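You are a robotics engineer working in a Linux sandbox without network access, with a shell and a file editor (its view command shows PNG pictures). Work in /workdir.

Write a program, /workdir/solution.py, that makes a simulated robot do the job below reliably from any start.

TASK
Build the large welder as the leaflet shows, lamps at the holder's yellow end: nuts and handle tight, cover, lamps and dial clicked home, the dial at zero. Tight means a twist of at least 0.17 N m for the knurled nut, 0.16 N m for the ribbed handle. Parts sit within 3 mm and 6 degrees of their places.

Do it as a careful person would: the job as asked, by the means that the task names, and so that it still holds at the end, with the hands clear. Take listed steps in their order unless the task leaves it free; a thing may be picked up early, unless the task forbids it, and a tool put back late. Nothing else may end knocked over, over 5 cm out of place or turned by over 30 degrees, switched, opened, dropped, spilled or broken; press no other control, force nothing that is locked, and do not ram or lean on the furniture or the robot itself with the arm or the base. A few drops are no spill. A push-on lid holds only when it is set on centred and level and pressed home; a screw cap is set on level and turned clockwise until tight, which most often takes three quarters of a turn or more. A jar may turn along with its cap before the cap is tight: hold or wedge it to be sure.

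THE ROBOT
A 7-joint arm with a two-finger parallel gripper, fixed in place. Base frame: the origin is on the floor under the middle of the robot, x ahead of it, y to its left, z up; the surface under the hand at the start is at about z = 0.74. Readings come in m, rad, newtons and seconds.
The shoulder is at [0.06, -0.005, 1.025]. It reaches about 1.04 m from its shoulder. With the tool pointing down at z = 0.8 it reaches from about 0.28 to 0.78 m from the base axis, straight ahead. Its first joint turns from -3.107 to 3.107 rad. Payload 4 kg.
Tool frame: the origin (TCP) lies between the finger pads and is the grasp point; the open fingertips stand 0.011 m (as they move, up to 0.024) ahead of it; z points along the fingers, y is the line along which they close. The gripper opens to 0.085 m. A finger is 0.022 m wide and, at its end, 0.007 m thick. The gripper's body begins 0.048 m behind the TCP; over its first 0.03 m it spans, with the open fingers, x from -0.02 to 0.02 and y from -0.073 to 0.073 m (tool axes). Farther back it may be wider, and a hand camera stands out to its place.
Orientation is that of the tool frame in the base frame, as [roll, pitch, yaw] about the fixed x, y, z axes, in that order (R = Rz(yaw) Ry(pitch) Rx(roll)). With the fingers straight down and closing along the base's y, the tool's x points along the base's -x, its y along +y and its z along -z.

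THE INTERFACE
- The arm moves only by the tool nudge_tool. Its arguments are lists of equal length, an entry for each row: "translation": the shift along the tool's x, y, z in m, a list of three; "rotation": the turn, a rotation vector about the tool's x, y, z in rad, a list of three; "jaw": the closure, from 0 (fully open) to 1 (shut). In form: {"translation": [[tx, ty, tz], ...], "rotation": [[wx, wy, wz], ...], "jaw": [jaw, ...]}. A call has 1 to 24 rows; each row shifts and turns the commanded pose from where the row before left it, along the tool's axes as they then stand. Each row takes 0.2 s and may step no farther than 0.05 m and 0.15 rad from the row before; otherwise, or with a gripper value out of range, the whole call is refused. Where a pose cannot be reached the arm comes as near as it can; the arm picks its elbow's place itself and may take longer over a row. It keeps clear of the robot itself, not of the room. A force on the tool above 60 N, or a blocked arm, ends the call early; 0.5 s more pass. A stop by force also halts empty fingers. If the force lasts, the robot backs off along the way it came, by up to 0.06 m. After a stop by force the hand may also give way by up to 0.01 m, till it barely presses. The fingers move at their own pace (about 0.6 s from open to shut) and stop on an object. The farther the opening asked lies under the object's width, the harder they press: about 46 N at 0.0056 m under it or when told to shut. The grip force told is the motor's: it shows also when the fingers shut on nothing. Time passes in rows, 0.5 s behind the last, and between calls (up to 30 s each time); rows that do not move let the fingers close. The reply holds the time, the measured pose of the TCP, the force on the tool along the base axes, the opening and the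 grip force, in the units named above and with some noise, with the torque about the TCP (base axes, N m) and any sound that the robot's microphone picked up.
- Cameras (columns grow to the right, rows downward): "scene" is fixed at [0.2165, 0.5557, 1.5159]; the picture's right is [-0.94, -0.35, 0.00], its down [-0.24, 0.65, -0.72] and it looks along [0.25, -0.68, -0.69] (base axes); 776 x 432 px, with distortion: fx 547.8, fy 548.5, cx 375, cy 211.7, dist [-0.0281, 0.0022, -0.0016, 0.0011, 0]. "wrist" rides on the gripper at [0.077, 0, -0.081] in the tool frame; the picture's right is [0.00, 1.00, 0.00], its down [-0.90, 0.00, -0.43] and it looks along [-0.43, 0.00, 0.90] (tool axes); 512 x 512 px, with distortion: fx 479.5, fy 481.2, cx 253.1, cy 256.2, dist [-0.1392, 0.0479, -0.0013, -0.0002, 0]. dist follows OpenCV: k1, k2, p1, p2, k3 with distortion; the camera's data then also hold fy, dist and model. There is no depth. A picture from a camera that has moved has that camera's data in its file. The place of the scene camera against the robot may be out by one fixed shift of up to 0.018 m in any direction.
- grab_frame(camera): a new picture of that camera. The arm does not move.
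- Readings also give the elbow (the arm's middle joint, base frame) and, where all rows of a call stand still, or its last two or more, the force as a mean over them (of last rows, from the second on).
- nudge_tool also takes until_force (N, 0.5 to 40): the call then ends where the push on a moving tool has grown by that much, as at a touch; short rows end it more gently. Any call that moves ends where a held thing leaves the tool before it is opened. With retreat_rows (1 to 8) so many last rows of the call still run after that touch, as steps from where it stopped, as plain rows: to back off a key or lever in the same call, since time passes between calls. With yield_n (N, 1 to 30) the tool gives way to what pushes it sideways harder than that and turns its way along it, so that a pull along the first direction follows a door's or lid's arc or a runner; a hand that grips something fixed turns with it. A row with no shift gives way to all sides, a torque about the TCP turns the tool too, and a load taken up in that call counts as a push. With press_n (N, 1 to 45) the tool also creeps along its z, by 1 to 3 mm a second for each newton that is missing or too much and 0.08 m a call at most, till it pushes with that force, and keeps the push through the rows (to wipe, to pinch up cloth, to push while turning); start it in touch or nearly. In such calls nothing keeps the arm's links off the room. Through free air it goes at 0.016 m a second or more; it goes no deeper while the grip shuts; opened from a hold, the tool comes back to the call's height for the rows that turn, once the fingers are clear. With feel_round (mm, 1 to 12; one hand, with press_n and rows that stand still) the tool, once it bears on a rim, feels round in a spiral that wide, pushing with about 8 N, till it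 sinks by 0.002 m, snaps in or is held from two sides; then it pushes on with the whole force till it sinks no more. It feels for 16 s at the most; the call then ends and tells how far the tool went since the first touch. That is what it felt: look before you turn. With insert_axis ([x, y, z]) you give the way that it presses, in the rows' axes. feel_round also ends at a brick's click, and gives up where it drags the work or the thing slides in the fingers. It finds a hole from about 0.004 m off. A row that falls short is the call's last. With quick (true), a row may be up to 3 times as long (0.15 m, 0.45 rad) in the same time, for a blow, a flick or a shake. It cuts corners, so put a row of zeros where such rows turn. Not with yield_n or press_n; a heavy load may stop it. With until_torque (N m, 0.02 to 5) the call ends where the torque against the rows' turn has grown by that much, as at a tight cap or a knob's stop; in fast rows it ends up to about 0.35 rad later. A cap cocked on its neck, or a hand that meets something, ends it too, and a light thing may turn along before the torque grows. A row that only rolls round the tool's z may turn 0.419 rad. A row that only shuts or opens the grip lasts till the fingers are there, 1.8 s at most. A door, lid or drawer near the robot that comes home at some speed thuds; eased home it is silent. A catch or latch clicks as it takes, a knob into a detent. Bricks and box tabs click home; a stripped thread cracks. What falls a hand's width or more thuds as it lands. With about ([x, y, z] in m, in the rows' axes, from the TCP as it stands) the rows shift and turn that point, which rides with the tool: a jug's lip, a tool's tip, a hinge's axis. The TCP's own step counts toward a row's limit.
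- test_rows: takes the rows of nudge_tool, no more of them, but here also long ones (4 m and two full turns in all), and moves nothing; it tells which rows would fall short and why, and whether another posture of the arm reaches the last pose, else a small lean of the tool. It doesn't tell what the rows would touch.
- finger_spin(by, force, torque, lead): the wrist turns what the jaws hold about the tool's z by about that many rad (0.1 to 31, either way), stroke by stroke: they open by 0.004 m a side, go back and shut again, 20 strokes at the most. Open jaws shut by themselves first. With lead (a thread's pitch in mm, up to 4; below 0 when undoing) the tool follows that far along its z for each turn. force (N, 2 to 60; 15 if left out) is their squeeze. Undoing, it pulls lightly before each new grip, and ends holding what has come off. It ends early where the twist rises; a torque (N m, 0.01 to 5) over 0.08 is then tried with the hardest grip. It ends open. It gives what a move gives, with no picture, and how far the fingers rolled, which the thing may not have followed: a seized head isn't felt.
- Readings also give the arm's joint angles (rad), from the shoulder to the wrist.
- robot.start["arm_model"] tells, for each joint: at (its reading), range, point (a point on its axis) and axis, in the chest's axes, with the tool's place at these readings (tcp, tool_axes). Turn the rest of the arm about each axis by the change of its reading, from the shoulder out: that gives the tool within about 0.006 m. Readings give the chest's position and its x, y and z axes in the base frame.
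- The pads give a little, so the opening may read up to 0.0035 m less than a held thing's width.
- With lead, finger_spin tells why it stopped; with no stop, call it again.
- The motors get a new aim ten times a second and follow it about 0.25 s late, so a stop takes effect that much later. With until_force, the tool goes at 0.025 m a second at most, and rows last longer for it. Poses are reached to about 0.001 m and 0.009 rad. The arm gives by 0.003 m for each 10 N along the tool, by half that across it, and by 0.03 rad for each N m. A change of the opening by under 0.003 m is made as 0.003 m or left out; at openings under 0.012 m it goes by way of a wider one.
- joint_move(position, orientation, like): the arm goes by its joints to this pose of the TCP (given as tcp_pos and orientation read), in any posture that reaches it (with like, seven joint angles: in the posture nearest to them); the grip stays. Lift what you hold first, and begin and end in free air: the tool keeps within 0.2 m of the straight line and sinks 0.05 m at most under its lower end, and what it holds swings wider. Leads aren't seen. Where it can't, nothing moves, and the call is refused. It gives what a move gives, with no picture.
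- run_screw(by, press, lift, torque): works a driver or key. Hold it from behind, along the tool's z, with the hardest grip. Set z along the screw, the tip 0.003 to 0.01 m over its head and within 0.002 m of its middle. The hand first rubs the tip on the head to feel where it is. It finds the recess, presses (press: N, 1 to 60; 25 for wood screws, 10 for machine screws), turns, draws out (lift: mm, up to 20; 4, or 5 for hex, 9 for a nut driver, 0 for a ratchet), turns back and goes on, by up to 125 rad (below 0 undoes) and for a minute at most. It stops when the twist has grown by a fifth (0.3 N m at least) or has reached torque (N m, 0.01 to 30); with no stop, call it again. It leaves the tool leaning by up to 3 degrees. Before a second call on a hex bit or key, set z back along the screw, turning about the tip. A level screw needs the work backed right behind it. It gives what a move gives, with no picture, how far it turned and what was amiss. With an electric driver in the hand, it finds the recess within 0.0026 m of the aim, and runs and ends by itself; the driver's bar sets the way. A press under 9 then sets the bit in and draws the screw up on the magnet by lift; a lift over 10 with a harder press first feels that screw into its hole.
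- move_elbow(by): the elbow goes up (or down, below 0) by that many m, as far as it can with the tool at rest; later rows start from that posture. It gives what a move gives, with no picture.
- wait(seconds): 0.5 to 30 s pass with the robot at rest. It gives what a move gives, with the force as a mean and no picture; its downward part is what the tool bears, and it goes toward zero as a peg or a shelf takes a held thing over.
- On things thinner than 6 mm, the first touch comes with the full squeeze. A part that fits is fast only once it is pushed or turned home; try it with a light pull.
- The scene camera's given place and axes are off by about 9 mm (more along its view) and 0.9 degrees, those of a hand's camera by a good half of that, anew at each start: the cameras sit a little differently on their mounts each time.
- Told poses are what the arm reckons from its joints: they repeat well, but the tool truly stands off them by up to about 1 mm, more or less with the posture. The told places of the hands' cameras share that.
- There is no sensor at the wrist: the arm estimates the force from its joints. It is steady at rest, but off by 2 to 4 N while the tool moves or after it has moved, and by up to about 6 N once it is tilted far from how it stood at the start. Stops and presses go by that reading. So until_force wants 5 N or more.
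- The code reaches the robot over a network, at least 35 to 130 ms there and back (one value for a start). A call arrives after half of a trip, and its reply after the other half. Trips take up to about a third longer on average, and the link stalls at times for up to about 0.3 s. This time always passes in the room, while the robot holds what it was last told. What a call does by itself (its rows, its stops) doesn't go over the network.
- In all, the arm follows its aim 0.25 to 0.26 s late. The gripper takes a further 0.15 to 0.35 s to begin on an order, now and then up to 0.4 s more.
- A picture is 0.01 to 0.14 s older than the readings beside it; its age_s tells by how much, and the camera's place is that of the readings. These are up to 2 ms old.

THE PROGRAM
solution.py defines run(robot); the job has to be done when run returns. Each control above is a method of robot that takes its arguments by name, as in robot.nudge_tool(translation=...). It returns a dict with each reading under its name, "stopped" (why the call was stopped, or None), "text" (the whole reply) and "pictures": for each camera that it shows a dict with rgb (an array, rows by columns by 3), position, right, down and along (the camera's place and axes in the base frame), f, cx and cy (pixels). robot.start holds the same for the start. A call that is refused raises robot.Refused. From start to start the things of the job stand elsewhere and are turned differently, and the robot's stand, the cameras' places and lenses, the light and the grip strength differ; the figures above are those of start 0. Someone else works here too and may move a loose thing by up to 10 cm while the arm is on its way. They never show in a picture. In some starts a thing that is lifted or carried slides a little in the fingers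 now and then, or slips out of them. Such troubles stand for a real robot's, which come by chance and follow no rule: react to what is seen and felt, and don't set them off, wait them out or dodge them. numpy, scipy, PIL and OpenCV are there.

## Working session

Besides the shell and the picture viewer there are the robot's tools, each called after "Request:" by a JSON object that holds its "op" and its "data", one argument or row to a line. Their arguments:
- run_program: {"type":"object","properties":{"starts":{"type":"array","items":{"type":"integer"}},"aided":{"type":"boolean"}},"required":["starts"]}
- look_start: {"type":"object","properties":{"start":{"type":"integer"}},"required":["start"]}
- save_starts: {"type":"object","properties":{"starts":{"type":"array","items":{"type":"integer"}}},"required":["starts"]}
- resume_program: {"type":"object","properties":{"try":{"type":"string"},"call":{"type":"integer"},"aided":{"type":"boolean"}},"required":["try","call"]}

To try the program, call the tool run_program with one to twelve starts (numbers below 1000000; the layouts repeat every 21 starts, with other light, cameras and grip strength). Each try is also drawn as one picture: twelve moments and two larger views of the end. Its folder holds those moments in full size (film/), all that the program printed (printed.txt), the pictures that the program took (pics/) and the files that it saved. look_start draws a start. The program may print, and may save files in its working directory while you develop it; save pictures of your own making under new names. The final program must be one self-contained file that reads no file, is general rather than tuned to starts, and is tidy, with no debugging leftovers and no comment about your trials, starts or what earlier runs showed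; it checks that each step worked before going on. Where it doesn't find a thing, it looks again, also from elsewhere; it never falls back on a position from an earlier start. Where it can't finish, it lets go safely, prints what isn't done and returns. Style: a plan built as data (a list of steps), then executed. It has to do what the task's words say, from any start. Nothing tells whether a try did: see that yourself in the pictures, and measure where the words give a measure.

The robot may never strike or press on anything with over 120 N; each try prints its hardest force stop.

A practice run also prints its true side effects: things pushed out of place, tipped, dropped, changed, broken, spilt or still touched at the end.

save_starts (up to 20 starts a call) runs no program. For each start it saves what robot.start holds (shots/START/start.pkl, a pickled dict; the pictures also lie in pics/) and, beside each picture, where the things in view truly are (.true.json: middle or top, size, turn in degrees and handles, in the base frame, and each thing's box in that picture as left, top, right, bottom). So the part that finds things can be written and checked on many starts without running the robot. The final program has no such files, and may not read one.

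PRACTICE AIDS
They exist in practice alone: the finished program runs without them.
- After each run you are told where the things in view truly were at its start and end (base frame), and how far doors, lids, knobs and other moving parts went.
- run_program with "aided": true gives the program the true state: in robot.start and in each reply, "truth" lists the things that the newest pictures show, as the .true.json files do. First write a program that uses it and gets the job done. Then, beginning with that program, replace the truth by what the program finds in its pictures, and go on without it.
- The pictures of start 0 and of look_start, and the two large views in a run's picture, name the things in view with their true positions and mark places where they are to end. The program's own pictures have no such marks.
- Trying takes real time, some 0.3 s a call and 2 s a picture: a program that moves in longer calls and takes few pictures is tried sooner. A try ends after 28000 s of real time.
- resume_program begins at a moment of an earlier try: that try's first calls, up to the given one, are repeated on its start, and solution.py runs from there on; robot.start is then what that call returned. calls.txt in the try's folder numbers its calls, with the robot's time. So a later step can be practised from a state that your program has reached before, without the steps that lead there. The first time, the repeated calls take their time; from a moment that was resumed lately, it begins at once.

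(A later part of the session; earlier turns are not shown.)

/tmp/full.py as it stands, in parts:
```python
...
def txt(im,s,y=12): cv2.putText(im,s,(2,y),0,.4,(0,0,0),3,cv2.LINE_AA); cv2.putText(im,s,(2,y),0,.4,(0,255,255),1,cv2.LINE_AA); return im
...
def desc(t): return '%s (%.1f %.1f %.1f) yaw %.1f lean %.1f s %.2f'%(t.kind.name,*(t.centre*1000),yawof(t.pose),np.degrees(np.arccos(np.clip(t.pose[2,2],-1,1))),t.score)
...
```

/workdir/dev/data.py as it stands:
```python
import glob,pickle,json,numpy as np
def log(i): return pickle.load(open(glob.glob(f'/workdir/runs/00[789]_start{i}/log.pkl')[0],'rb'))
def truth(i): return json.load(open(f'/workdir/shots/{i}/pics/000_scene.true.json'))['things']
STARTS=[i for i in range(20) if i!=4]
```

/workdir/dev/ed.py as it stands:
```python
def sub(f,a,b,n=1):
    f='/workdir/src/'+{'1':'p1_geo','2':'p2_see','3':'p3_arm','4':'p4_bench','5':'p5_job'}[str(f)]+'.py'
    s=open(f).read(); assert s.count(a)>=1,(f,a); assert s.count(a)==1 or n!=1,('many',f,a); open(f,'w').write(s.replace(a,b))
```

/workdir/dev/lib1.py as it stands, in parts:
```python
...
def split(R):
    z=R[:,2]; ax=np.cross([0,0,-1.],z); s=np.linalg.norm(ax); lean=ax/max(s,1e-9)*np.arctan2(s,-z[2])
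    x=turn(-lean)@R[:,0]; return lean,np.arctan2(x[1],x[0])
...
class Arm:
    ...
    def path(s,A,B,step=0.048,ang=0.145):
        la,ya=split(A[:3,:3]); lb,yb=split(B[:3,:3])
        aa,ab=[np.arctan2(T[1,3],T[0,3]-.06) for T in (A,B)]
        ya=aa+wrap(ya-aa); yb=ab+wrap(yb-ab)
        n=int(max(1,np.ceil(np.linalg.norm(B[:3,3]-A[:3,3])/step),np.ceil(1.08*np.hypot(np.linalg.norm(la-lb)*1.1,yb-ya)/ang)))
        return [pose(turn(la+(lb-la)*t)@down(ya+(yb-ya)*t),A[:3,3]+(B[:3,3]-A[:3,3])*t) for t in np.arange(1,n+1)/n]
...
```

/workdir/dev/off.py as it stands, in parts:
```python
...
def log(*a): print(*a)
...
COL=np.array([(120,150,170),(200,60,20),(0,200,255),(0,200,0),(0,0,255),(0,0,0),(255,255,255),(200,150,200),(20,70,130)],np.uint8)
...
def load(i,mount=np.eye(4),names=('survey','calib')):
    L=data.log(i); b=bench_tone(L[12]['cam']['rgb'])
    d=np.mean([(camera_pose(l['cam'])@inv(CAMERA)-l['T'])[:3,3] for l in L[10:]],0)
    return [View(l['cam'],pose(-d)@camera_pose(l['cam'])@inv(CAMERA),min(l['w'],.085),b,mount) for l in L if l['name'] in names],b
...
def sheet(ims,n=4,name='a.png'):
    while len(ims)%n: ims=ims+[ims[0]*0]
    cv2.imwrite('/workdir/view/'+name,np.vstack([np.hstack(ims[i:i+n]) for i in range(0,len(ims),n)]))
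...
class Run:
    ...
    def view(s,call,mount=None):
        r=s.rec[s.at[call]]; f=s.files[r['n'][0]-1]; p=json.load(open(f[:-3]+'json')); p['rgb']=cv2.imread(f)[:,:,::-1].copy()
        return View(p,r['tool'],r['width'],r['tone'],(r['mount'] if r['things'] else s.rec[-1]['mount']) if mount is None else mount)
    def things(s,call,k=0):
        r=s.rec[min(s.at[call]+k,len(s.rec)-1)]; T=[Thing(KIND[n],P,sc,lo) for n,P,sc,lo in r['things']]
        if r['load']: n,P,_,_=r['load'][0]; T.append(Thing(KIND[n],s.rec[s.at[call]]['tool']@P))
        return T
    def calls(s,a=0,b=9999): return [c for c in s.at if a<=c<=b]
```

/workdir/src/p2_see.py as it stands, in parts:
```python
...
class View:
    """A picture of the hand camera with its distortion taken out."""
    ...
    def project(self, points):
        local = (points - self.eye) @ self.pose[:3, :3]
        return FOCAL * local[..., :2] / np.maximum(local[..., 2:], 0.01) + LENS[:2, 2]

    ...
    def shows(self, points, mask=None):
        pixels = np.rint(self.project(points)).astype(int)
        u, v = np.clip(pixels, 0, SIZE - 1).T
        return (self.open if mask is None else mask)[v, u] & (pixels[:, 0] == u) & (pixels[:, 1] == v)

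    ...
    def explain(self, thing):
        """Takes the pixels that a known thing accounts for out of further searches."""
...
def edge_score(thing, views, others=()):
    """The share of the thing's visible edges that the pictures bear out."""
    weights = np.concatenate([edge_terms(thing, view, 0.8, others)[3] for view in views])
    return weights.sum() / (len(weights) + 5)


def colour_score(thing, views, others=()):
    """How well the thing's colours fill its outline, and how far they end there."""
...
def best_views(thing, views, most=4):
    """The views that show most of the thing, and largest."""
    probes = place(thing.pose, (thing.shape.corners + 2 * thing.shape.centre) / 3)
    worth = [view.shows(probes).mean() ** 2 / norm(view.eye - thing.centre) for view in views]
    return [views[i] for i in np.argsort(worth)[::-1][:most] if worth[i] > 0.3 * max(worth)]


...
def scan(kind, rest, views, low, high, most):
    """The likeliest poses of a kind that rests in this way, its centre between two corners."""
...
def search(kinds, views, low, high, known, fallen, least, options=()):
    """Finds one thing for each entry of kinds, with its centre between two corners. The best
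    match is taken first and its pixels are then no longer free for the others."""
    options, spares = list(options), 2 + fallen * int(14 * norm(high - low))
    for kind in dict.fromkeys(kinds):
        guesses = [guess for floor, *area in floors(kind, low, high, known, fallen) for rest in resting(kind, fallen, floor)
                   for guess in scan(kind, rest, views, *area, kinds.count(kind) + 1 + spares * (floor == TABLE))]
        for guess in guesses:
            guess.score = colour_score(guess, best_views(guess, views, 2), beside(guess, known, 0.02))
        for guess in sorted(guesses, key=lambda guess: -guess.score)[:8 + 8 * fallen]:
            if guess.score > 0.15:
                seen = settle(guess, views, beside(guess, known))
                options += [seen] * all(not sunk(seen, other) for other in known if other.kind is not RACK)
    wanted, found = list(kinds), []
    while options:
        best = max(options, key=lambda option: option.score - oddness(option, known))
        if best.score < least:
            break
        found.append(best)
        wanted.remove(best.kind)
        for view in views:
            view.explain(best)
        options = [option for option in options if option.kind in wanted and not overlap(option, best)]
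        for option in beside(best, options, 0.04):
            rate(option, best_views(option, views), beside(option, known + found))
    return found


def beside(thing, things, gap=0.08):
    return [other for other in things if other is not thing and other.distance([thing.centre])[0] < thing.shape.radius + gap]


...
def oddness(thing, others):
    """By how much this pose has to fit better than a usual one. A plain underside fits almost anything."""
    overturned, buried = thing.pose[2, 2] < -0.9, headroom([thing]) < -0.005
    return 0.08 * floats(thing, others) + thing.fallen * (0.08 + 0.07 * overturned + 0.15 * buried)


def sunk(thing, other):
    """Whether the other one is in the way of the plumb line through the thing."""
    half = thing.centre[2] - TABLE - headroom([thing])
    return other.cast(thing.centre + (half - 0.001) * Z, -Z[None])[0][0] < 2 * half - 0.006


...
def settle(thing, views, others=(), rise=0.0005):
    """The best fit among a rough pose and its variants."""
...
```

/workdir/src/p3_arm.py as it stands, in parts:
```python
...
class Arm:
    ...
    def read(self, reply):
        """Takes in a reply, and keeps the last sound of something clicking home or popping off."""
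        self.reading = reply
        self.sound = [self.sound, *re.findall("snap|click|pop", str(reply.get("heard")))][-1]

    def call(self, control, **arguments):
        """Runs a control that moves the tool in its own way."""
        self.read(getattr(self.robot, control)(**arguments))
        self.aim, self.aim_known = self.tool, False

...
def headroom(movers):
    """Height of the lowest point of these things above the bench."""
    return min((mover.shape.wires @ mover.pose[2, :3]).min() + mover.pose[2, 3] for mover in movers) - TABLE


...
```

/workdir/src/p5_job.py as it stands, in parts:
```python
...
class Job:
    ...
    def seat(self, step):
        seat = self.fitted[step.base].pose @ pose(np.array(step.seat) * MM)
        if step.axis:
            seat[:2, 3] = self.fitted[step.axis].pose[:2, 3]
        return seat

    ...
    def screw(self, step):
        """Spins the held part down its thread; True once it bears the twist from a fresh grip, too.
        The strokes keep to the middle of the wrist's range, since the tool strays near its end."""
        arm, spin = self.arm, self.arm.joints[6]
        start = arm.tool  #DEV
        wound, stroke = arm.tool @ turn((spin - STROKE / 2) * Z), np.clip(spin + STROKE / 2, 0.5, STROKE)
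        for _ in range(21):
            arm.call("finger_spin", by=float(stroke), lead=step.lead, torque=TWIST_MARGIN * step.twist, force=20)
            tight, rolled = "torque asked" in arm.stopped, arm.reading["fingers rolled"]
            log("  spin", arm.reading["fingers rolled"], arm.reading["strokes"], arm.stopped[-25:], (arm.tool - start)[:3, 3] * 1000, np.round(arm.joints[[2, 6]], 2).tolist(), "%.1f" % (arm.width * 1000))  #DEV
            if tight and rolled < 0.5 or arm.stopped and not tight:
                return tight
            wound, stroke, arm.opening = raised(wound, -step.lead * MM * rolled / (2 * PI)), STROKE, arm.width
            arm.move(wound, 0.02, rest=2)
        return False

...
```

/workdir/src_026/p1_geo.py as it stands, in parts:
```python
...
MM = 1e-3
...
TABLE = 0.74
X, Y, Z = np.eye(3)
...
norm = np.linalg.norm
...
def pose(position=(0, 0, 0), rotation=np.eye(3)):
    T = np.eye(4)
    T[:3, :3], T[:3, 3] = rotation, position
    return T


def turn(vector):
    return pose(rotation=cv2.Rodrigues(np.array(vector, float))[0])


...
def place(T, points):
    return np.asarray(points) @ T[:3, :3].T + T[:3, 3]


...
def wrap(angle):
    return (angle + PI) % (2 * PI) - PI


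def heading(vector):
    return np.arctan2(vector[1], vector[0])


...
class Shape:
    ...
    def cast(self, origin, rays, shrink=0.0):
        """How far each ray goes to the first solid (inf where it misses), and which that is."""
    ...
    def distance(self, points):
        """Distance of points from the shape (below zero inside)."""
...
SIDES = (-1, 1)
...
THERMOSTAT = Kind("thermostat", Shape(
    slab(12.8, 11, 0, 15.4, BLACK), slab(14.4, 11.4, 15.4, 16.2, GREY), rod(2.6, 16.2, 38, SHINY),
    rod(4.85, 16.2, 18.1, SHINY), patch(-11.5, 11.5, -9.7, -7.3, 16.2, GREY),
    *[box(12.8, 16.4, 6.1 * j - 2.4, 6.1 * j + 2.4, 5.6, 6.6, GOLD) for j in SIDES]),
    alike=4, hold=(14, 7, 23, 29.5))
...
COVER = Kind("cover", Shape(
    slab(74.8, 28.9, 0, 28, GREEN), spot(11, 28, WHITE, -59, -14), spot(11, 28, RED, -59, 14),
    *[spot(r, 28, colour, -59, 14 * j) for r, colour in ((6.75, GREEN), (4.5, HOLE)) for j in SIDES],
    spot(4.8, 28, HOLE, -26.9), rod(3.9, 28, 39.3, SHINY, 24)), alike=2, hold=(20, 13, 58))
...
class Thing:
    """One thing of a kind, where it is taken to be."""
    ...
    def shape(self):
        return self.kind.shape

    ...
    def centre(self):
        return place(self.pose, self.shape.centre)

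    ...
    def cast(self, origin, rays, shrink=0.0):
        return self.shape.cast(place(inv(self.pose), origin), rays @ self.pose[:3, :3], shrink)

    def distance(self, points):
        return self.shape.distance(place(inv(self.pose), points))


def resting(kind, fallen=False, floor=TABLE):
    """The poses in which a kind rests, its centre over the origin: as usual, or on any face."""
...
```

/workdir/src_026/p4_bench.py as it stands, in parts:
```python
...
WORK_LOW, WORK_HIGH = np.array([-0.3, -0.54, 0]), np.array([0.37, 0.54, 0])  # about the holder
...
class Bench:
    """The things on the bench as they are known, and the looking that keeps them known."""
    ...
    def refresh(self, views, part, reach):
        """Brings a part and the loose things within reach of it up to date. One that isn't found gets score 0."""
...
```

```bash
cd /workdir; sed -n '/== handle/,$p' runs/026_start79/log.txt | cut -c1-140 | head -36; sed -n '722,740p' runs/026_start79/joints.txt; echo; sed -n '/== dial/,/== white/p' runs/026_start82/log.txt | cut -c1-150 | head -40
```

```text
 691 1501 == handle cpu 196 [-0.46, 0.79, -0.15, 0.85, 0.16, 1.65, 0.36]
 695 1508   seen handle (590.2 -699.5 755.9) yaw -135.9 lean 90.0 s 0.69 [-0.9 -1.3 -0.3 | -0 0 -0] [64.7 34. ]
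 695 1508   STAGE handle (329.9 -398.1 756.8) yaw -60.0 lean 90.0 s 0.00 
 697 1514   last 1.07 e0.65 [0.5 0.5 0.0 | 0 -0 1] lean 30
 700 1520   gripped 33.6/33.8 42N [0.8 -0.3 -0.8 | 4 -1 -1]
 701 1520   hand [-0.3 0.1 0.0 | 0 -0 -0] skew [ 0.4  0.  -0.4] e 0.67
 704 1525   hand [0.1 -0.1 0.1  e 0.69
 706 1528   down 0.5 [0.2 -0.8 0.5 | 2 0 -2] [ 0.7 -1.3  2.3]
 712 1536   seen handle (331.1 -397.9 756.7) yaw -60.1 lean 90.1 s 0.82 [1.0 1.0 0.4 | -0 -0 -0] [82.5 46.2]
 712 1536   STAGE handle (329.9 -398.1 786.5) yaw 60.0 lean 0.0 s 0.00 
 714 1540   last 0.98 e0.71 [-1.0 0.2 0.0 | 0 -0 -0] lean 30
 717 1545   gripped 33.2/33.8 40N [-0.5 0.1 0.2 | 1 2 -2]
 718 1545   hand [-0.7 -0.0 0.0 | 0 -0 -0] skew [ 0.7  0.  -0.8] e 0.75
 721 1552   hand [1.4 0.0 -0.8  e 0.59
 721 1552   SLID? [-2.4 0.1 -2.6 | -0 -73 0] e 0.73 was 0.75
 723 1556   down -1.4 [-0.3 -0.0 -1.4 | 0 -1 2] [ 0.6 -0.3 -5.5]
 726 1561   EXTRA out of reach, approached as far as the arm can row 5 (row 5: joint 6 at its end (1 is at the shoulder); short by 0.004 m a
 726 1561   STOP  [-1.1 -1.4 -88.7 | -5 2 -10] [ 0.2 -1.  -6. ]
 727 1562   EXTRA out of reach, approached as far as the arm can row 1 (row 1: joint 6 at its end (1 is at the shoulder); short by 0.029 m a
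 727 1562   STOP  [0.5 0.4 -101.5 | -5 -5 -7] [ 1.8  0.3 -5. ]
 728 1563   EXTRA out of reach, approached as far as the arm can row 1 (row 1: joint 6 at its end (1 is at the shoulder); short by 0.027 m a
 728 1563   STOP  [-0.4 -0.1 -95.0 | -1 -2 -9] [ 1.4 -0.2 -5.9]
 729 1564   EXTRA out of reach, approached as far as the arm can row 1 (row 1: joint 6 at its end (1 is at the shoulder); short by 0.023 m a
 729 1564   STOP  [-1.9 -1.8 -86.2 | -7 -7 -10] [ 1.6  0.6 -5.4]
 730 1564   EXTRA out of reach, approached as far as the arm can row 1 (row 1: joint 6 at its end (1 is at the shoulder); short by 0.021 m a
 730 1564   STOP  [0.2 -0.8 -78.6 | 1 2 -5] [-0.2 -0.3 -6. ]
 731 1565   EXTRA out of reach, approached as far as the arm can row 1 (row 1: joint 6 at its end (1 is at the shoulder); short by 0.032 m a
 731 1565   STOP  [-1.0 -0.8 -70.4 | -7 -8 -12] [ 0.5 -0.7 -5.4]
 732 1566   EXTRA out of reach, approached as far as the arm can row 1 (row 1: joint 6 at its end (1 is at the shoulder); short by 0.028 m a
 732 1566   STOP  [-0.5 -0.7 -63.4 | 0 -0 -9] [ 0.4 -0.3 -4.7]
 732 1566   UNWIND [-1.7  1.2 -1.1  0.6 -0.1  2.1  1.9]
 734 1577   EXTRA out of reach, approached as far as the arm can row 17 (row 17: joint 6 at its end (1 is at the shoulder); short by 0.008 m
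 734 1577   STOP  [-5.2 5.2 1.6 | -3 75 -121] [ 0.1  0.2 -7.5]
 734 1577   UNWIND [-1.7  1.2 -1.2  0.6 -0.   2.1  1.7]
 736 1587   EXTRA out of reach, approached as far as the arm can row 17 (row 17: joint 6 at its end (1 is at the shoulder); short by 0.007 m
 736 1587   STOP  [-5.1 8.1 1.2 | 3 87 -123] [ 1.1 -0.5 -7.7]
722 nudge_tool [-1.6, 1.41, -0.65, 0.87, -0.16, 1.74, 2.27]
723 nudge_tool [-1.6, 1.42, -0.64, 0.86, -0.16, 1.74, 2.28]
724 nudge_tool [-1.6, 1.42, -0.64, 0.86, -0.16, 1.74, 2.28]
725 nudge_tool [-1.58, 1.46, -0.64, 0.65, -0.16, 1.91, 2.26]
726 nudge_tool [-1.64, 1.3, -1.03, 0.62, -0.03, 2.05, 1.92]
727 nudge_tool [-1.66, 1.3, -1.08, 0.63, -0.01, 2.05, 1.9]
728 nudge_tool [-1.66, 1.28, -1.08, 0.64, -0.02, 2.04, 1.89]
729 nudge_tool [-1.67, 1.27, -1.08, 0.64, -0.03, 2.04, 1.89]
730 nudge_tool [-1.67, 1.26, -1.08, 0.62, -0.04, 2.05, 1.87]
731 nudge_tool [-1.68, 1.25, -1.09, 0.63, -0.05, 2.05, 1.87]
732 nudge_tool [-1.68, 1.24, -1.09, 0.62, -0.06, 2.05, 1.86]
733 joint_move [-1.14, 0.1, -0.06, 1.6, 0.01, 1.44, -0.01]
734 nudge_tool [-1.7, 1.18, -1.17, 0.64, -0.04, 2.06, 1.66]
735 joint_move [-1.12, 0.1, -0.05, 1.6, 0.0, 1.44, 0.0]
736 nudge_tool [-1.7, 1.16, -1.13, 0.66, -0.07, 2.05, 1.67]
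737 nudge_tool [-2.22, 0.92, -1.26, 1.51, -0.14, 1.71, 1.81]
738 nudge_tool [-2.32, 0.88, -1.3, 1.63, -0.15, 1.69, 1.84]
739 nudge_tool [-2.32, 0.88, -1.3, 1.63, -0.15, 1.69, 1.84]
740 nudge_tool [-2.32, 0.88, -1.3, 1.63, -0.15, 1.69, 1.84]

 495 1167 == dial cpu 114 [-0.15, 0.83, -0.01, 0.79, 0.03, 1.68, 0.14]
 500 1184   seen dial (837.0 -388.0 747.8) yaw 81.0 lean 0.0 s 0.77 [0.5 -0.2 -0.3 | 0 0 -3] 
 503 1196   last 1.00 e0.75 [-0.2 0.3 0.0 | 0 0 -27] lean 32
 506 1201   gripped 25.8/25.6 42N [0.3 0.3 2.5 | 1 -0 0]
 507 1201   hand [-0.6 -0.2 -0.0 | -8 0 -13] skew [ 0.1  0.  -0.2] e 0.65
 509 1207   EXTRA heard thud
 509 1207   STOP stopped in row 14: the held thing left the tool; the commanded pose is [94.5 -141.4 -12.6 | -349 -349 1282] [-1.7  2.1 -1.5]
 509 1207   TROUBLE the hand was stopped on its way
 515 1217   seen dial (748.0 -260.1 751.4) yaw 169.2 lean 0.0 s 0.01 [-1.4 -1.1 3.3 | 0 0 2953] 
 515 1217   SOUGHT dial (611.6 -148.1 794.1) yaw -8.9 lean 100.5 s 0.73
 519 1231   seen dial (609.9 -146.9 788.8) yaw -4.3 lean 114.2 s 0.30 [-1.2 0.6 1.4 | 66 234 67] [5.  4.8]
 519 1231   SOUGHT dial (611.9 -147.1 790.7) yaw 2.6 lean 105.3 s 0.69
 523 1250   seen dial (607.0 -143.3 783.2) yaw 1.8 lean 112.3 s 0.49 [-4.6 3.9 -5.7 | -89 120 15] [7.5 5.4]
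 523 1250   TROUBLE the dial can't be gripped where it is
 530 1298   seen dial (605.4 -144.1 782.3) yaw 4.9 lean 115.9 s 0.59 [-1.4 -1.2 -0.4 | -31 61 66] [8.6 7.1]
 530 1298   SOUGHT dial (612.3 -142.6 786.9) yaw 9.6 lean 99.7 s 0.69
 530 1298   TROUBLE the dial can't be gripped where it is
 535 1334   seen dial (609.1 -140.8 785.0) yaw 6.6 lean 106.5 s 0.40 [-3.1 2.2 -3.5 | -44 113 -45] [8.2 5.4]
 535 1334   SOUGHT dial (521.4 5.5 748.0) yaw -6.3 lean 177.0 s 0.53
 539 1348   seen dial (521.3 5.8 749.3) yaw 173.9 lean 177.0 s 0.00 [0.7 0.6 0.9 | -0 2 -3138] [0.3 0.3]
 543 1356   seen dial (521.1 3.0 749.7) yaw 173.6 lean 177.7 s 0.00 [0.5 -2.4 1.2 | -15 -24 3140] [0.2 0.3]
 543 1356   SOUGHT dial (521.4 5.5 748.5) yaw -6.3 lean 177.0 s 0.00
 543 1356   TROUBLE the dial isn't to be found
 580 1398 stock holder (600.3 -90.1 757.9) yaw -90.0 lean 0.0 s 0.91; rack (725.2 109.6 752.1) yaw -90.0 lean 0.0 s 0.89; leaflet (902.8 -90.3 873.2) 
 584 1408   seen dial (731.0 -301.1 748.6) yaw 27.5 lean 0.0 s 0.76 [0.1 0.0 0.4 | 0 0 -13] 
 586 1412   last 1.00 e0.80 [-0.0 -0.4 0.0 | 0 0 -1] lean 15
 589 1417   gripped 25.8/25.6 42N [-0.1 -0.0 -0.0 | 2 0 5]
 590 1417   hand [-0.1 -0.0 0.0 | -1 0 4] skew [ 0.4  0.  -0.6] e 0.76
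 593 1424   hand [-0.0 -0.0 0.0  e 0.76
 593 1424   base [-0.2 0.1 0.0 | -0 0 -1]  arm [-0.7 0.2 -0.5 | -1 -1 0]
 595 1425   hand [-0.1 -0.0 0.2  e 0.75
 595 1425   base [-0.1 -0.0 0.0 | -0 -0 -1]  arm [-0.2 0.2 -0.8 | -1 -1 2]
 597 1429   down 0.8 [0.6 0.5 0.8 | -1 -2 3] [-2.8  2.4  3.8]
 602 1439   touch 0.4
 603 1440   press 15 0.2 [-1.4  1.8 15.2] 
 604 1442   EXTRA heard snap
 604 1442   press 25 -0.9 [-3.6  3.1 25.4] 
 605 1443   press 35 -1.0 [-6.5  2.3 36.2] 
 613 1452   rebase plate [0.1 -0.0 0.0 | -0 0 0]
 613 1452   rebase flange [-0.3 -0.2 0.0 | -0 0 -2]
```

```bash
cd /workdir/dev; export OMP_NUM_THREADS=1 OPENBLAS_NUM_THREADS=1; python3 - <<'E'
from off import *
ims=[]
for d in sorted(glob.glob('/workdir/runs/026_*')):
    r=Run(os.path.basename(d)); c=r.calls()[-1]; v=r.view(c); T=r.things(c)
    t=[t for t in T if t.kind is COVER][0]; cx,cy=v.project(t.centre+.02*Z); h=190; k=320/2/h
    im=cv2.warpAffine(v.rgb[:,:,::-1],np.array([[k,0,160-k*cx],[0,k,160-k*cy]]),(320,320),flags=cv2.INTER_CUBIC)
    ims.append(txt(im,d[-2:]))
sheet(ims,4)
E
sed -n '/== second nut/,/== thermostat/p' ../runs/026_start65/log.txt | tail -9 | cut -c1-130; grep stock ../runs/026_start77/log.txt | tr ';' '\n' | grep -i "thermostat\|stock" | cut -c1-110; python3 v.py 026_82:513,515,517,519 -r -n 4 -s 330 -c 272,272,272 >/dev/null; cp ../view/a.png ../view/b.png; python3 - <<'E'
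from off import *
ims=[]
for d in sorted(glob.glob('/workdir/runs/026_*')):
    r=Run(os.path.basename(d)); c=r.calls()[-1]; v=r.view(c); T=r.things(c)
    t=[t for t in T if t.kind is COVER][0]; cx,cy=v.project(t.centre+.02*Z); h=190; k=320/2/h
    im=cv2.warpAffine(v.rgb[:,:,::-1],np.array([[k,0,160-k*cx],[0,k,160-k*cy]]),(320,320),flags=cv2.INTER_CUBIC)
    ims.append(txt(im,d[-2:]))
sheet(ims,4)
E
```

```text
 442 1011   spin 2.601 2  [-0.3  4.4  0.6] [0.42, -1.14] 33.2
 444 1025   spin 2.601 2  [-1.3  5.2 -1.5] [0.41, -1.13] 32.0
 446 1039   spin 2.601 2  [-0.7  4.6 -1.3] [0.41, -1.13] 32.0
 448 1053   spin 2.601 2  [-2.4  3.4 -0.2] [0.42, -1.13] 32.0
 450 1070   spin 0.035 2 e to the torque asked for [-2.   3.6  0.8] [-0.18, 1.0] 32.0
 456 1078   rebase plate [0.0 -0.1 0.0 | 0 0 2]
 456 1078   rebase flange [-0.4 -0.6 0.0 | 0 0 2]
 456 1078   check [74.8 81.9] [0.5 -0.6 0.8 | -0 -0 0]
 456 1078 == thermostat cpu 91 [-0.22, 0.84, 0.01, 0.84, 0.03, 1.61, 0.22]
  47   56 stock holder (549.2 -140.5 757.9) yaw -89.9 lean 0.0 s 0.87
 thermostat (732.0 362.9 751.2) yaw -11.8 lean 95.8 s 0.40
 472 1067 stock holder (549.2 -140.5 757.9) yaw -89.9 lean 0.0 s 0.87
 thermostat (459.9 -124.5 759.0) yaw 5.3 lean 0.0 s 0.47
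```

View /workdir/view/a.png

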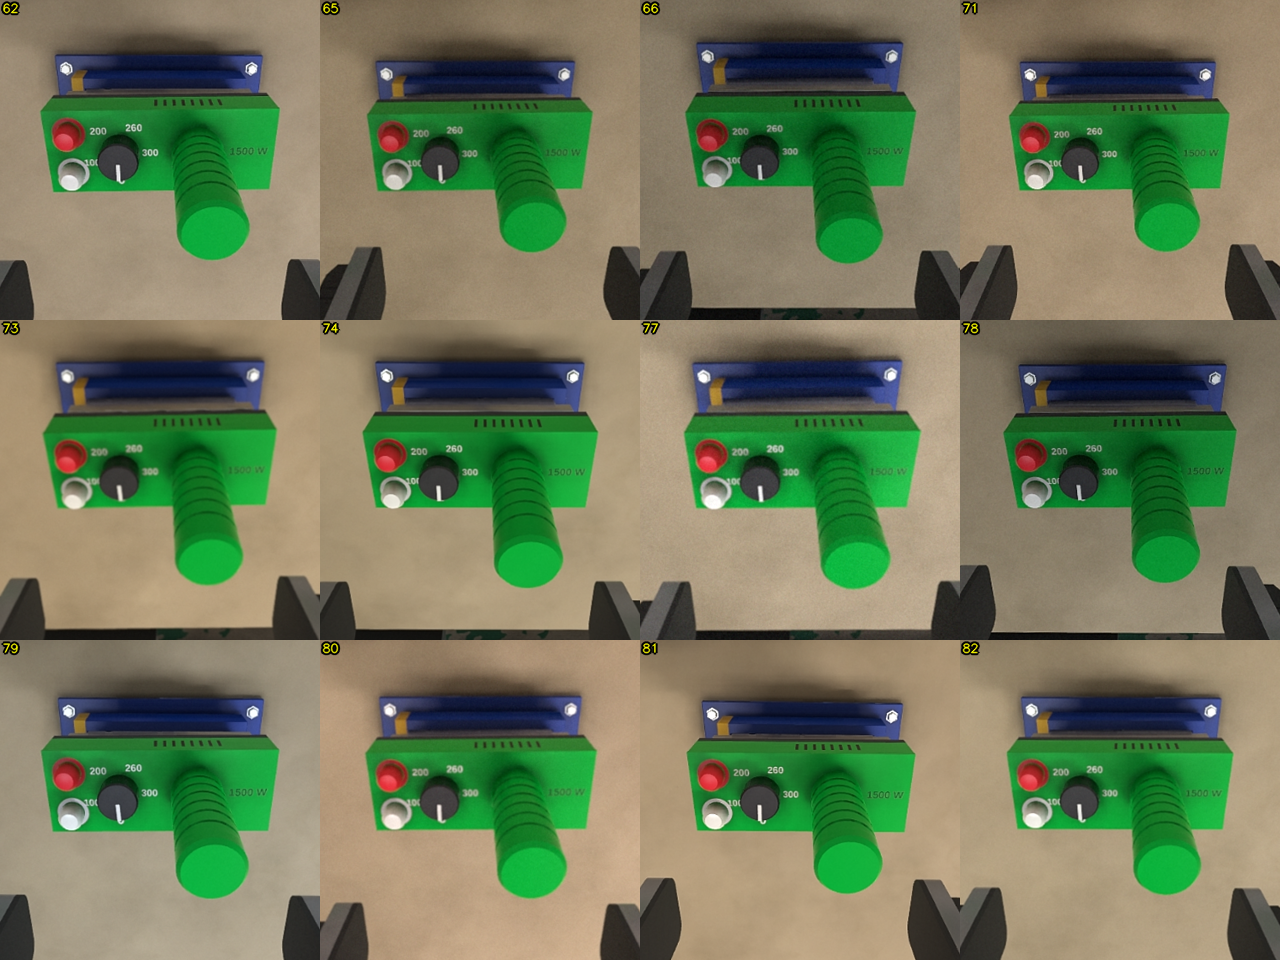

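View /workdir/view/b.png

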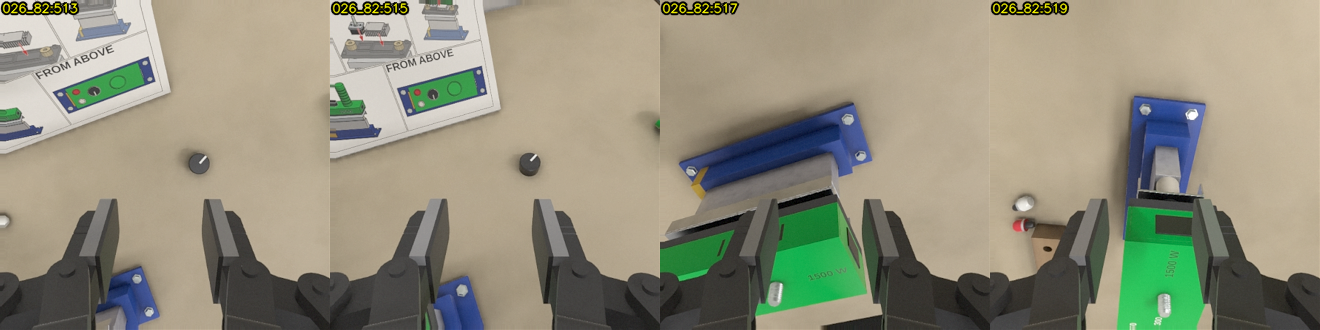

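```bash
cd /workdir/dev; export OMP_NUM_THREADS=1 OPENBLAS_NUM_THREADS=1; sed -n '/== second nut/,/== thermostat/p' ../runs/026_start65/log.txt | sed -n '8,28p' | cut -c1-130; cat > t72.py <<'E'
import off as O
from off import *
class A: tool=np.eye(4)
_s=O.settle
def st(t,*a,**k):
    r=_s(t,*a,**k); r.score>.3 and print('   cand',desc(r),'%.2f'%oddness(r,[]), [round(v.shows(place(r.pose,r.shape.wires)).mean(),2) for v in a[0]]); return r
O.settle=st
r=Run('026_start82'); cs=(513,515); b=Bench(A()); b.things=r.things(cs[0]); b.holder=b.things[0]
part=[t for t in b.things if t.kind.name=='dial'][0]; V=[r.view(c) for c in cs]; b.refresh(V,part,0.14); print(desc(part))
ims=[]
for v in V:
    im=v.rgb[:,:,::-1].copy(); im[~v.free]//=2; im[...,2][~v.open]=120
    for p in v.project(place(part.pose,part.shape.wires)): cv2.circle(im,(int(p[0]),int(p[1])),0,(255,0,255),-1)
    ims.append(im)
sheet(ims,2)
E
python3 t72.py
```

```text
 388  792   TROUBLE the hand was stopped on its way
 394  803   seen handle (588.9 -452.2 757.2) yaw 179.0 lean 90.0 s 0.75 [-0.1 -0.6 1.0 | 0 -0 -0] [73.2 63.1]
 394  803   seen knurled nut (539.3 -466.4 747.8) yaw 0.0 lean 0.0 s 0.18 [2.3 0.1 1.8 | 0 0 0] 
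 394  803   SOUGHT knurled nut (545.6 -478.8 746.2) yaw 0.0 lean 0.0 s 0.78
 398  810   seen handle (588.4 -451.6 756.5) yaw 179.0 lean 90.0 s 0.76 [-0.5 0.5 0.3 | 0 -0 -1] [72.3 47.5]
 398  810   seen knurled nut (545.9 -478.4 746.6) yaw 0.0 lean 0.0 s 0.76 [0.3 0.4 0.6 | 0 0 0] 
 402  817   seen handle (588.1 -451.8 757.1) yaw 179.2 lean 90.0 s 0.70 [-0.2 -0.0 0.8 | -0 0 4] [65.9 42.8]
 402  817   seen knurled nut (545.8 -478.4 746.7) yaw 0.0 lean 0.0 s 0.73 [-0.1 0.0 0.7 | 0 0 0] 
 404  821   last 0.91 e0.76 [0.2 0.6 0.0 | 0 0 0] lean 0
 407  826   gripped 21.6/21.8 41N [0.4 0.2 -0.7 | 2 3 -0]
 408  826   hand [-0.1 0.1 0.0 | 0 0 0] skew [ 1.3 -0.1 -1.6] e 0.77
 411  832   hand [-0.0 0.0 -0.0  e 0.79
 411  832   base [-0.1 0.0 0.0 | 0 -0 -0]  arm [0.2 -0.3 -0.4 | 0 -1 -1]
 413  833   hand [-0.0 0.0 0.0  e 0.77
 413  833   base [0.2 -0.1 0.0 | 0 -0 7] wide arm [0.3 -0.2 -0.2 | -0 -1 -0]
 416  839   down 5.8 [-0.7 0.3 5.8 | -1 1 1] [-2.2 -1.8  0.7]
 418  846   spin 1.152 2  [-3.7 -2.3 -0.1] [0.36, -1.15] 32.5
 420  860   spin 2.601 2  [-1.5  4.7  0.1] [0.37, -1.16] 33.2
 422  873   spin 2.601 2  [-0.8  4.2  1.3] [0.38, -1.15] 32.0
 424  887   spin 2.601 2  [-0.8  4.4 -0.4] [0.39, -1.15] 32.0
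 426  900   spin 2.601 2  [-0.9  3.7  0. ] [0.39, -1.14] 32.0
  seen dial (748.0 -260.1 751.4) yaw 169.2 lean 0.0 s 0.01 [-1.4 -1.1 3.3 | 0 0 2953] 
   cand dial (611.6 -148.1 794.1) yaw -8.9 lean 100.5 s 0.73 0.16 [np.float64(0.9), np.float64(0.3)]
   cand dial (611.7 -148.3 794.1) yaw -8.8 lean 101.3 s 0.70 0.16 [np.float64(0.9), np.float64(0.19)]
   cand dial (611.4 -148.9 798.1) yaw -3.5 lean 104.5 s 0.71 0.16 [np.float64(0.81), np.float64(0.18)]
   cand dial (611.4 -148.6 793.3) yaw -7.6 lean 101.3 s 0.61 0.16 [np.float64(0.91), np.float64(0.22)]
   cand dial (608.0 -144.8 788.6) yaw 143.5 lean 171.1 s 0.67 0.23 [np.float64(0.78), np.float64(0.34)]
   cand dial (731.0 -301.5 746.8) yaw -111.7 lean 177.1 s 0.72 0.15 [np.float64(1.0), np.float64(1.0)]
   cand dial (601.7 -146.2 786.0) yaw -38.7 lean 170.6 s 0.69 0.23 [np.float64(0.76), np.float64(0.22)]
   cand dial (596.3 -152.6 835.7) yaw -178.0 lean 85.3 s 0.58 0.16 [np.float64(0.0), np.float64(0.12)]
   cand dial (595.5 -153.4 840.7) yaw -175.2 lean 86.8 s 0.58 0.16 [np.float64(0.0), np.float64(0.12)]
   cand dial (596.3 -152.6 835.7) yaw -177.8 lean 86.6 s 0.57 0.16 [np.float64(0.0), np.float64(0.12)]
   cand dial (595.8 -153.3 840.7) yaw -177.1 lean 86.2 s 0.58 0.16 [np.float64(0.0), np.float64(0.12)]
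   cand dial (611.6 -146.9 784.0) yaw -114.9 lean 0.0 s 0.52 0.08 [np.float64(0.76), np.float64(0.21)]
   cand dial (729.0 -299.9 751.5) yaw 149.9 lean 94.9 s 0.42 0.08 [np.float64(1.0), np.float64(1.0)]
   cand dial (729.0 -299.9 751.8) yaw 149.8 lean 94.7 s 0.43 0.08 [np.float64(1.0), np.float64(1.0)]
   cand dial (730.6 -301.1 749.8) yaw -31.9 lean 96.8 s 0.51 0.08 [np.float64(1.0), np.float64(1.0)]
   cand dial (594.5 -155.5 856.6) yaw -178.4 lean 87.6 s 0.50 0.16 [np.float64(0.0), np.float64(0.12)]
  SOUGHT dial (611.6 -148.1 794.1) yaw -8.9 lean 100.5 s 0.73
dial (611.6 -148.1 789.3) yaw -8.9 lean 100.5 s 0.73
```

View /workdir/view/a.png

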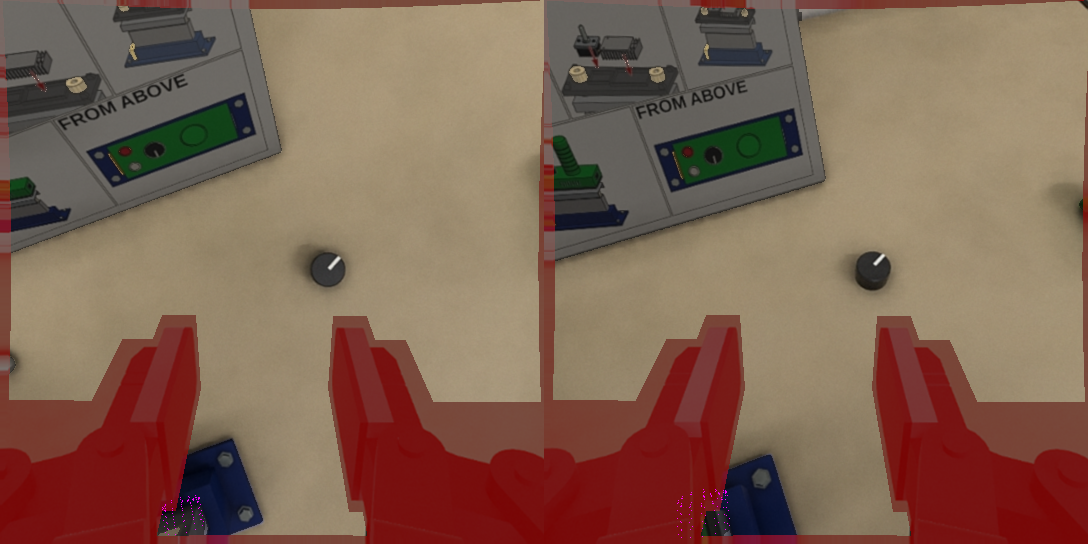

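```bash
cd /workdir/dev; export OMP_NUM_THREADS=1 OPENBLAS_NUM_THREADS=1; python3 - <<'E'
from ed import sub
sub(2,'''        for guess in sorted(guesses, key=lambda guess: -guess.score)[:8 + 8 * fallen]:''','''        for guess in sorted(guesses, key=lambda guess: fallen * oddness(guess, known) - guess.score)[:8 + 8 * fallen]:''')
sub(2,'''    """Whether the other one is in the way of the plumb line through the thing."""
    half = thing.centre[2] - TABLE - headroom([thing])
    return other.cast(thing.centre + (half - 0.001) * Z, -Z[None])[0][0] < 2 * half - 0.006
''','''    """Whether the other one is in the way of the thing's core, or of the plumb line through it."""
    half, core = thing.centre[2] - TABLE - headroom([thing]), 0.5 * min(thing.shape.corners[-1] - thing.shape.centre)
    return (other.distance([thing.centre])[0] < core
            or other.cast(thing.centre + (half - 0.001) * Z, -Z[None])[0][0] < 2 * half - 0.006)
''')
sub(5,'''        for _ in range(21):
            arm.call("finger_spin"''','''        wound[:2, 3] = self.seat(step)[:2, 3]
        for _ in range(21):
            arm.call("finger_spin"''')
E
cat > t73.py <<'E'
# replay every search that moved a part
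import off as O, re
from off import *
class A: tool=np.eye(4)
O.log=lambda *a:None
for d in sorted(glob.glob('/workdir/runs/'+sys.argv[1]+'_*')):
    r=Run(os.path.basename(d)); L=open(d+'/log.txt').read()
    for m in re.finditer(r'^ *(\d+) +\d+ +SOUGHT (.*?) \((.*?)\) yaw (\S+) lean (\S+) s (\S+)',L,re.M):
        c,nm,p=int(m[1]),m[2],np.array(m[3].split(),float)*MM
        s=re.search(r'^ *%d +\d+ +seen %s \((.*?)\)'%(c,nm),L,re.M); q=np.array(s[1].split(),float)*MM
        cs=r.calls(c-12,c)[-2:]; b=Bench(A()); b.things=r.things(cs[0]); b.holder=b.things[0]
        part=min([t for t in b.things if t.kind.name==nm and t.loose],key=lambda t:norm(t.centre-q))
        b.refresh([r.view(x) for x in cs],part,0.06 if part.score else 0.14)
        same=norm((part.centre-p)[:2])<.003 and abs(np.degrees(np.arccos(np.clip(part.pose[2,2],-1,1)))-float(m[5]))<15
        print('.' if same else '\n%s %d was %s lean %s s %s NOW %s\n'%(d[-11:],c,m[3],m[5],m[6],desc(part)),end='',flush=True)
E
(timeout 550 python3 t73.py 022 > /tmp/a.txt 2>&1 &) ; timeout 550 python3 t73.py 026; sleep 20; echo; cat /tmp/a.txt
```

```text
.................
026_start82 515 was 611.6 -148.1 794.1 lean 100.5 s 0.73 NOW dial (730.8 -301.5 748.1) yaw 28.6 lean 0.0 s 0.74

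026_start82 519 was 611.9 -147.1 790.7 lean 105.3 s 0.69 NOW dial (614.4 -113.8 789.8) yaw -1.0 lean 104.5 s 0.61

026_start82 530 was 612.3 -142.6 786.9 lean 99.7 s 0.69 NOW dial (605.4 -144.1 782.3) yaw 4.9 lean 115.9 s 0.59

026_start82 535 was 521.4 5.5 748.0 lean 177.0 s 0.53 NOW dial (612.3 -142.6 789.5) yaw 9.6 lean 99.7 s 0.00
..

022_start24 338 was 442.2 -457.2 746.1 lean 0.0 s 0.82 NOW knurled nut (442.2 -457.2 746.0) yaw 0.0 lean 180.0 s 0.82
......
022_start27 312 was 376.6 -356.4 746.5 lean 0.0 s 0.86 NOW knurled nut (376.6 -356.4 746.0) yaw 0.0 lean 180.0 s 0.86
..
022_start27 564 was 610.5 -388.9 748.4 lean 179.7 s 0.89 NOW cover (610.4 -388.9 759.6) yaw -50.5 lean 0.0 s 0.79
...
022_start42 337 was 379.0 -397.9 746.2 lean 0.0 s 0.89 NOW knurled nut (379.0 -397.9 746.0) yaw 0.0 lean 180.0 s 0.89
..
022_start43 346 was 485.5 -667.6 745.9 lean 0.0 s 0.89 NOW knurled nut (485.5 -667.6 746.0) yaw 0.0 lean 180.0 s 0.89
..
022_start45 338 was 442.5 -458.2 746.4 lean 0.0 s 0.85 NOW knurled nut (442.5 -458.2 746.0) yaw 0.0 lean 180.0 s 0.85
.........
022_start46 302 was 584.2 -580.7 746.4 lean 0.0 s 0.90 NOW knurled nut (584.2 -580.7 746.0) yaw 0.0 lean 180.0 s 0.90
....
022_start47 306 was 501.0 -509.5 746.8 lean 0.0 s 0.87 NOW knurled nut (501.0 -509.5 746.0) yaw 0.0 lean 180.0 s 0.87
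.
022_start47 417 was 334.1 -283.3 749.9 lean 90.4 s 0.84 NOW knurled nut (361.9 -378.4 746.0) yaw 0.0 lean 0.0 s 0.87
..
022_start48 315 was 376.5 -356.9 746.6 lean 0.0 s 0.86 NOW knurled nut (376.5 -356.9 746.0) yaw 0.0 lean 180.0 s 0.86
...
022_start49 307 was 368.7 -625.3 746.2 lean 0.0 s 0.80 NOW knurled nut (368.7 -625.3 746.0) yaw 0.0 lean 180.0 s 0.80
...
022_start51 351 was 524.3 -539.7 746.2 lean 0.0 s 0.85 NOW knurled nut (524.3 -539.7 746.0) yaw 0.0 lean 180.0 s 0.85
.
022_start51 572 was 650.0 -477.1 746.6 lean 178.5 s 0.88 NOW dial (650.0 -477.0 748.1) yaw 59.0 lean 0.0 s 0.79
.....
```

```bash
cd /workdir/dev; export OMP_NUM_THREADS=1 OPENBLAS_NUM_THREADS=1; grep -n "^ 417" ../runs/022_start47/log.txt | cut -c1-110; cat > t74.py <<'E'
import off as O
from off import *
r=Run('026_start77'); recs=[x for x in r.rec if x['things']][:22]
last=r.rec[-1]
def vw(x):
    f=r.files[x['n'][0]-1]; p=json.load(open(f[:-3]+'json')); p['rgb']=cv2.imread(f)[:,:,::-1].copy(); return View(p,x['tool'],x['width'],x['tone'],last['mount'])
V=[vw(x) for x in r.rec[22:44]]
T=r.things(r.calls(50,70)[0]); 
t=Thing(THERMOSTAT,pose((.461,-.123,.74))@turn(np.radians(7)*Z)); s=settle(t,V,beside(t,T)); B=best_views(s,V); print(desc(s),colour_score(s,B),edge_score(s,B))
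ims=[]
for v in B:
    cx,cy=v.project(s.centre); h=45; k=160/h; M=np.array([[k,0,160-k*cx],[0,k,160-k*cy]])
    ims.append(cv2.warpAffine(v.rgb[:,:,::-1],M,(320,320),flags=cv2.INTER_CUBIC)); ims.append(cv2.warpAffine(COL[v.labels],M,(320,320),flags=cv2.INTER_NEAREST))
sheet(ims[0::2]+ims[1::2],4)
for v in V:
    for x in T:
        if x.kind is not THERMOSTAT: v.explain(x)
print([desc(g) for g in scan(THERMOSTAT,resting(THERMOSTAT)[0],V,T[0].centre+WORK_LOW,T[0].centre+WORK_HIGH,4)])
E
python3 t74.py; grep -h stock ../runs/02[26]*/log.txt | tr ';' '\n' | grep -E "^ (thermostat|cooler|white|dial)" | awk '{print $1,$NF}' | sort | awk '{a[$1]=a[$1]" "$2} END{for(k in a) print k,substr(a[k],1,70)}'
```

```text
181: 417  722   seen knurled nut (361.9 -378.4 746.5) yaw 0.0 lean 0.0 s 0.87 [-0.1 -0.1 0.5 | 0 0 0] 
182: 417  722   seen knurled nut (357.4 -312.1 748.7) yaw 0.0 lean 0.0 s 0.02 [0.8 -0.1 2.7 | 0 0 0] 
183: 417  722   SOUGHT knurled nut (334.1 -283.3 749.9) yaw -108.6 lean 90.4 s 0.84
thermostat (460.2 -123.5 759.7) yaw 6.5 lean 0.0 s 0.63 0.723455340683916 0.7526492612244392
['thermostat (455.2 -120.5 759.0) yaw 96.9 lean 0.0 s 0.84', 'thermostat (467.2 -124.5 759.0) yaw -87.7 lean 0.0 s 0.76', 'thermostat (457.2 -132.5 759.0) yaw -170.8 lean 0.0 s 0.73', 'thermostat (443.2 -124.5 759.0) yaw 115.4 lean 0.0 s 0.66']
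cooler  0.42 0.42 0.42 0.42 0.42 0.42 0.42 0.71 0.77 0.79 0.79 0.80 0.81 0.82
dial  0.42 0.42 0.42 0.42 0.42 0.42 0.64 0.66 0.67 0.69 0.69 0.69 0.70 0.70
white  0.42 0.42 0.42 0.42 0.42 0.42 0.58 0.63 0.64 0.65 0.65 0.65 0.65 0.66
thermostat  0.40 0.42 0.42 0.42 0.42 0.42 0.42 0.42 0.47 0.49 0.54 0.54 0.56 0.56
```

View /workdir/view/a.png

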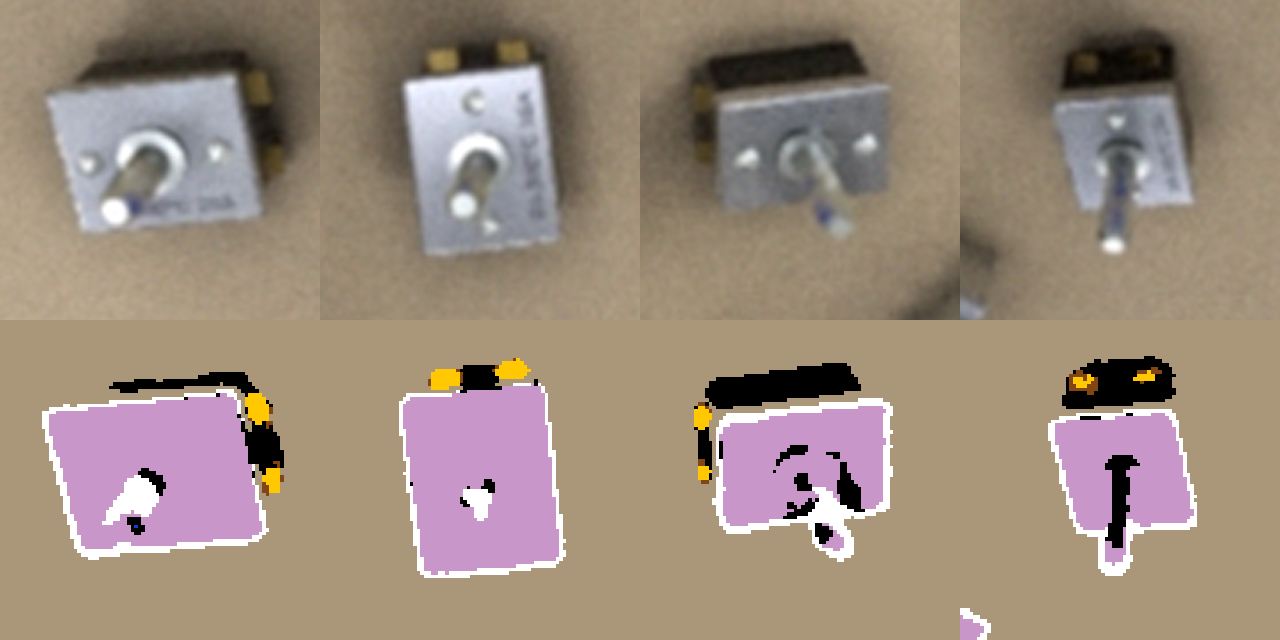

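```bash
cd /workdir/dev; export OMP_NUM_THREADS=1 OPENBLAS_NUM_THREADS=1; cat > t75.py <<'E'
import off as O, re
from off import *
for d in sorted(glob.glob('/workdir/runs/'+sys.argv[1]+'_*')):
    r=Run(os.path.basename(d)); last=r.rec[-1]; L=open(d+'/log.txt').read()
    m=re.findall(r'seen thermostat \((.*?)\) yaw (\S+) lean 0.\d s (0.[5-9]\d)',L)[0]; p=np.array(m[0].split(),float)*MM
    def vw(x):
        f=r.files[x['n'][0]-1]; p=json.load(open(f[:-3]+'json')); p['rgb']=cv2.imread(f)[:,:,::-1].copy(); return View(p,x['tool'],x['width'],x['tone'],last['mount'])
    V=[vw(x) for x in r.rec[22:44]]; T=[t for t in r.things(r.calls(48,90)[0]) if t.kind is not THERMOSTAT]
    for v in V:
        for x in T: v.explain(x)
    G=scan(THERMOSTAT,resting(THERMOSTAT)[0],V,p-.05,p+.05,2); s=''
    for e in ((),tuple(3*k*a for k in SIDES for a in (X,Y))):
        THERMOSTAT.echoes=e
        b=max((settle(g,V,beside(g,T)) for g in G),key=lambda t:t.score,default=None)
        if b: s+=' | %.2f d%.1f y%.0f'%(b.score,1000*norm((b.centre-p)[:2]),np.degrees(wrap(heading(b.pose[:3,0])-np.radians(float(m[1])))))
    print(d[-11:],s,flush=True)
E
(timeout 500 python3 t75.py 022 > /tmp/a.txt 2>&1 &) ; timeout 500 python3 t75.py 026; sleep 15; cat /tmp/a.txt
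```

```text
026_start62  | 0.70 d0.3 y-1 | 0.70 d0.3 y-1
026_start65  | 0.56 d0.1 y-0 | 0.56 d0.2 y-0
026_start66  | 0.62 d0.4 y-0 | 0.62 d0.4 y-0
026_start71  | 0.54 d0.2 y0 | 0.55 d0.3 y0
026_start73  | 0.60 d0.3 y1 | 0.60 d0.3 y1
026_start74  | 0.54 d0.2 y-0 | 0.54 d0.1 y-0
026_start77  | 0.63 d0.1 y0 | 0.63 d0.1 y0
022_start24  | 0.59 d0.1 y-1 | 0.59 d0.1 y-1
022_start27  | 0.71 d0.2 y-0 | 0.71 d0.2 y0
022_start42  | 0.76 d0.2 y0 | 0.76 d0.1 y0
022_start43  | 0.63 d0.4 y-0 | 0.64 d0.5 y-0
022_start45  | 0.56 d0.6 y0 | 0.56 d0.6 y0
022_start46  | 0.74 d0.2 y-0 | 0.74 d0.1 y-0
022_start47  | 0.49 d0.6 y1 | 0.49 d0.6 y1
022_start48  | 0.68 d0.4 y0 | 0.68 d0.3 y0
022_start49  | 0.57 d0.2 y-0 | 0.56 d0.2 y-0Traceback (most recent call last):
  File "/workdir/dev/t75.py", line 5, in <module>
    m=re.findall(r'seen thermostat \((.*?)\) yaw (\S+) lean 0.\d s (0.[5-9]\d)',L)[0]; p=np.array(m[0].split(),float)*MM
      ~~~~~~~~~~~~~~~~~~~~~~~~~~~~~~~~~~~~~~~~~~~~~~~~~~~~~~~~~~~~~~~~~~~~~~~~~~~~^^^
IndexError: list index out of range
```

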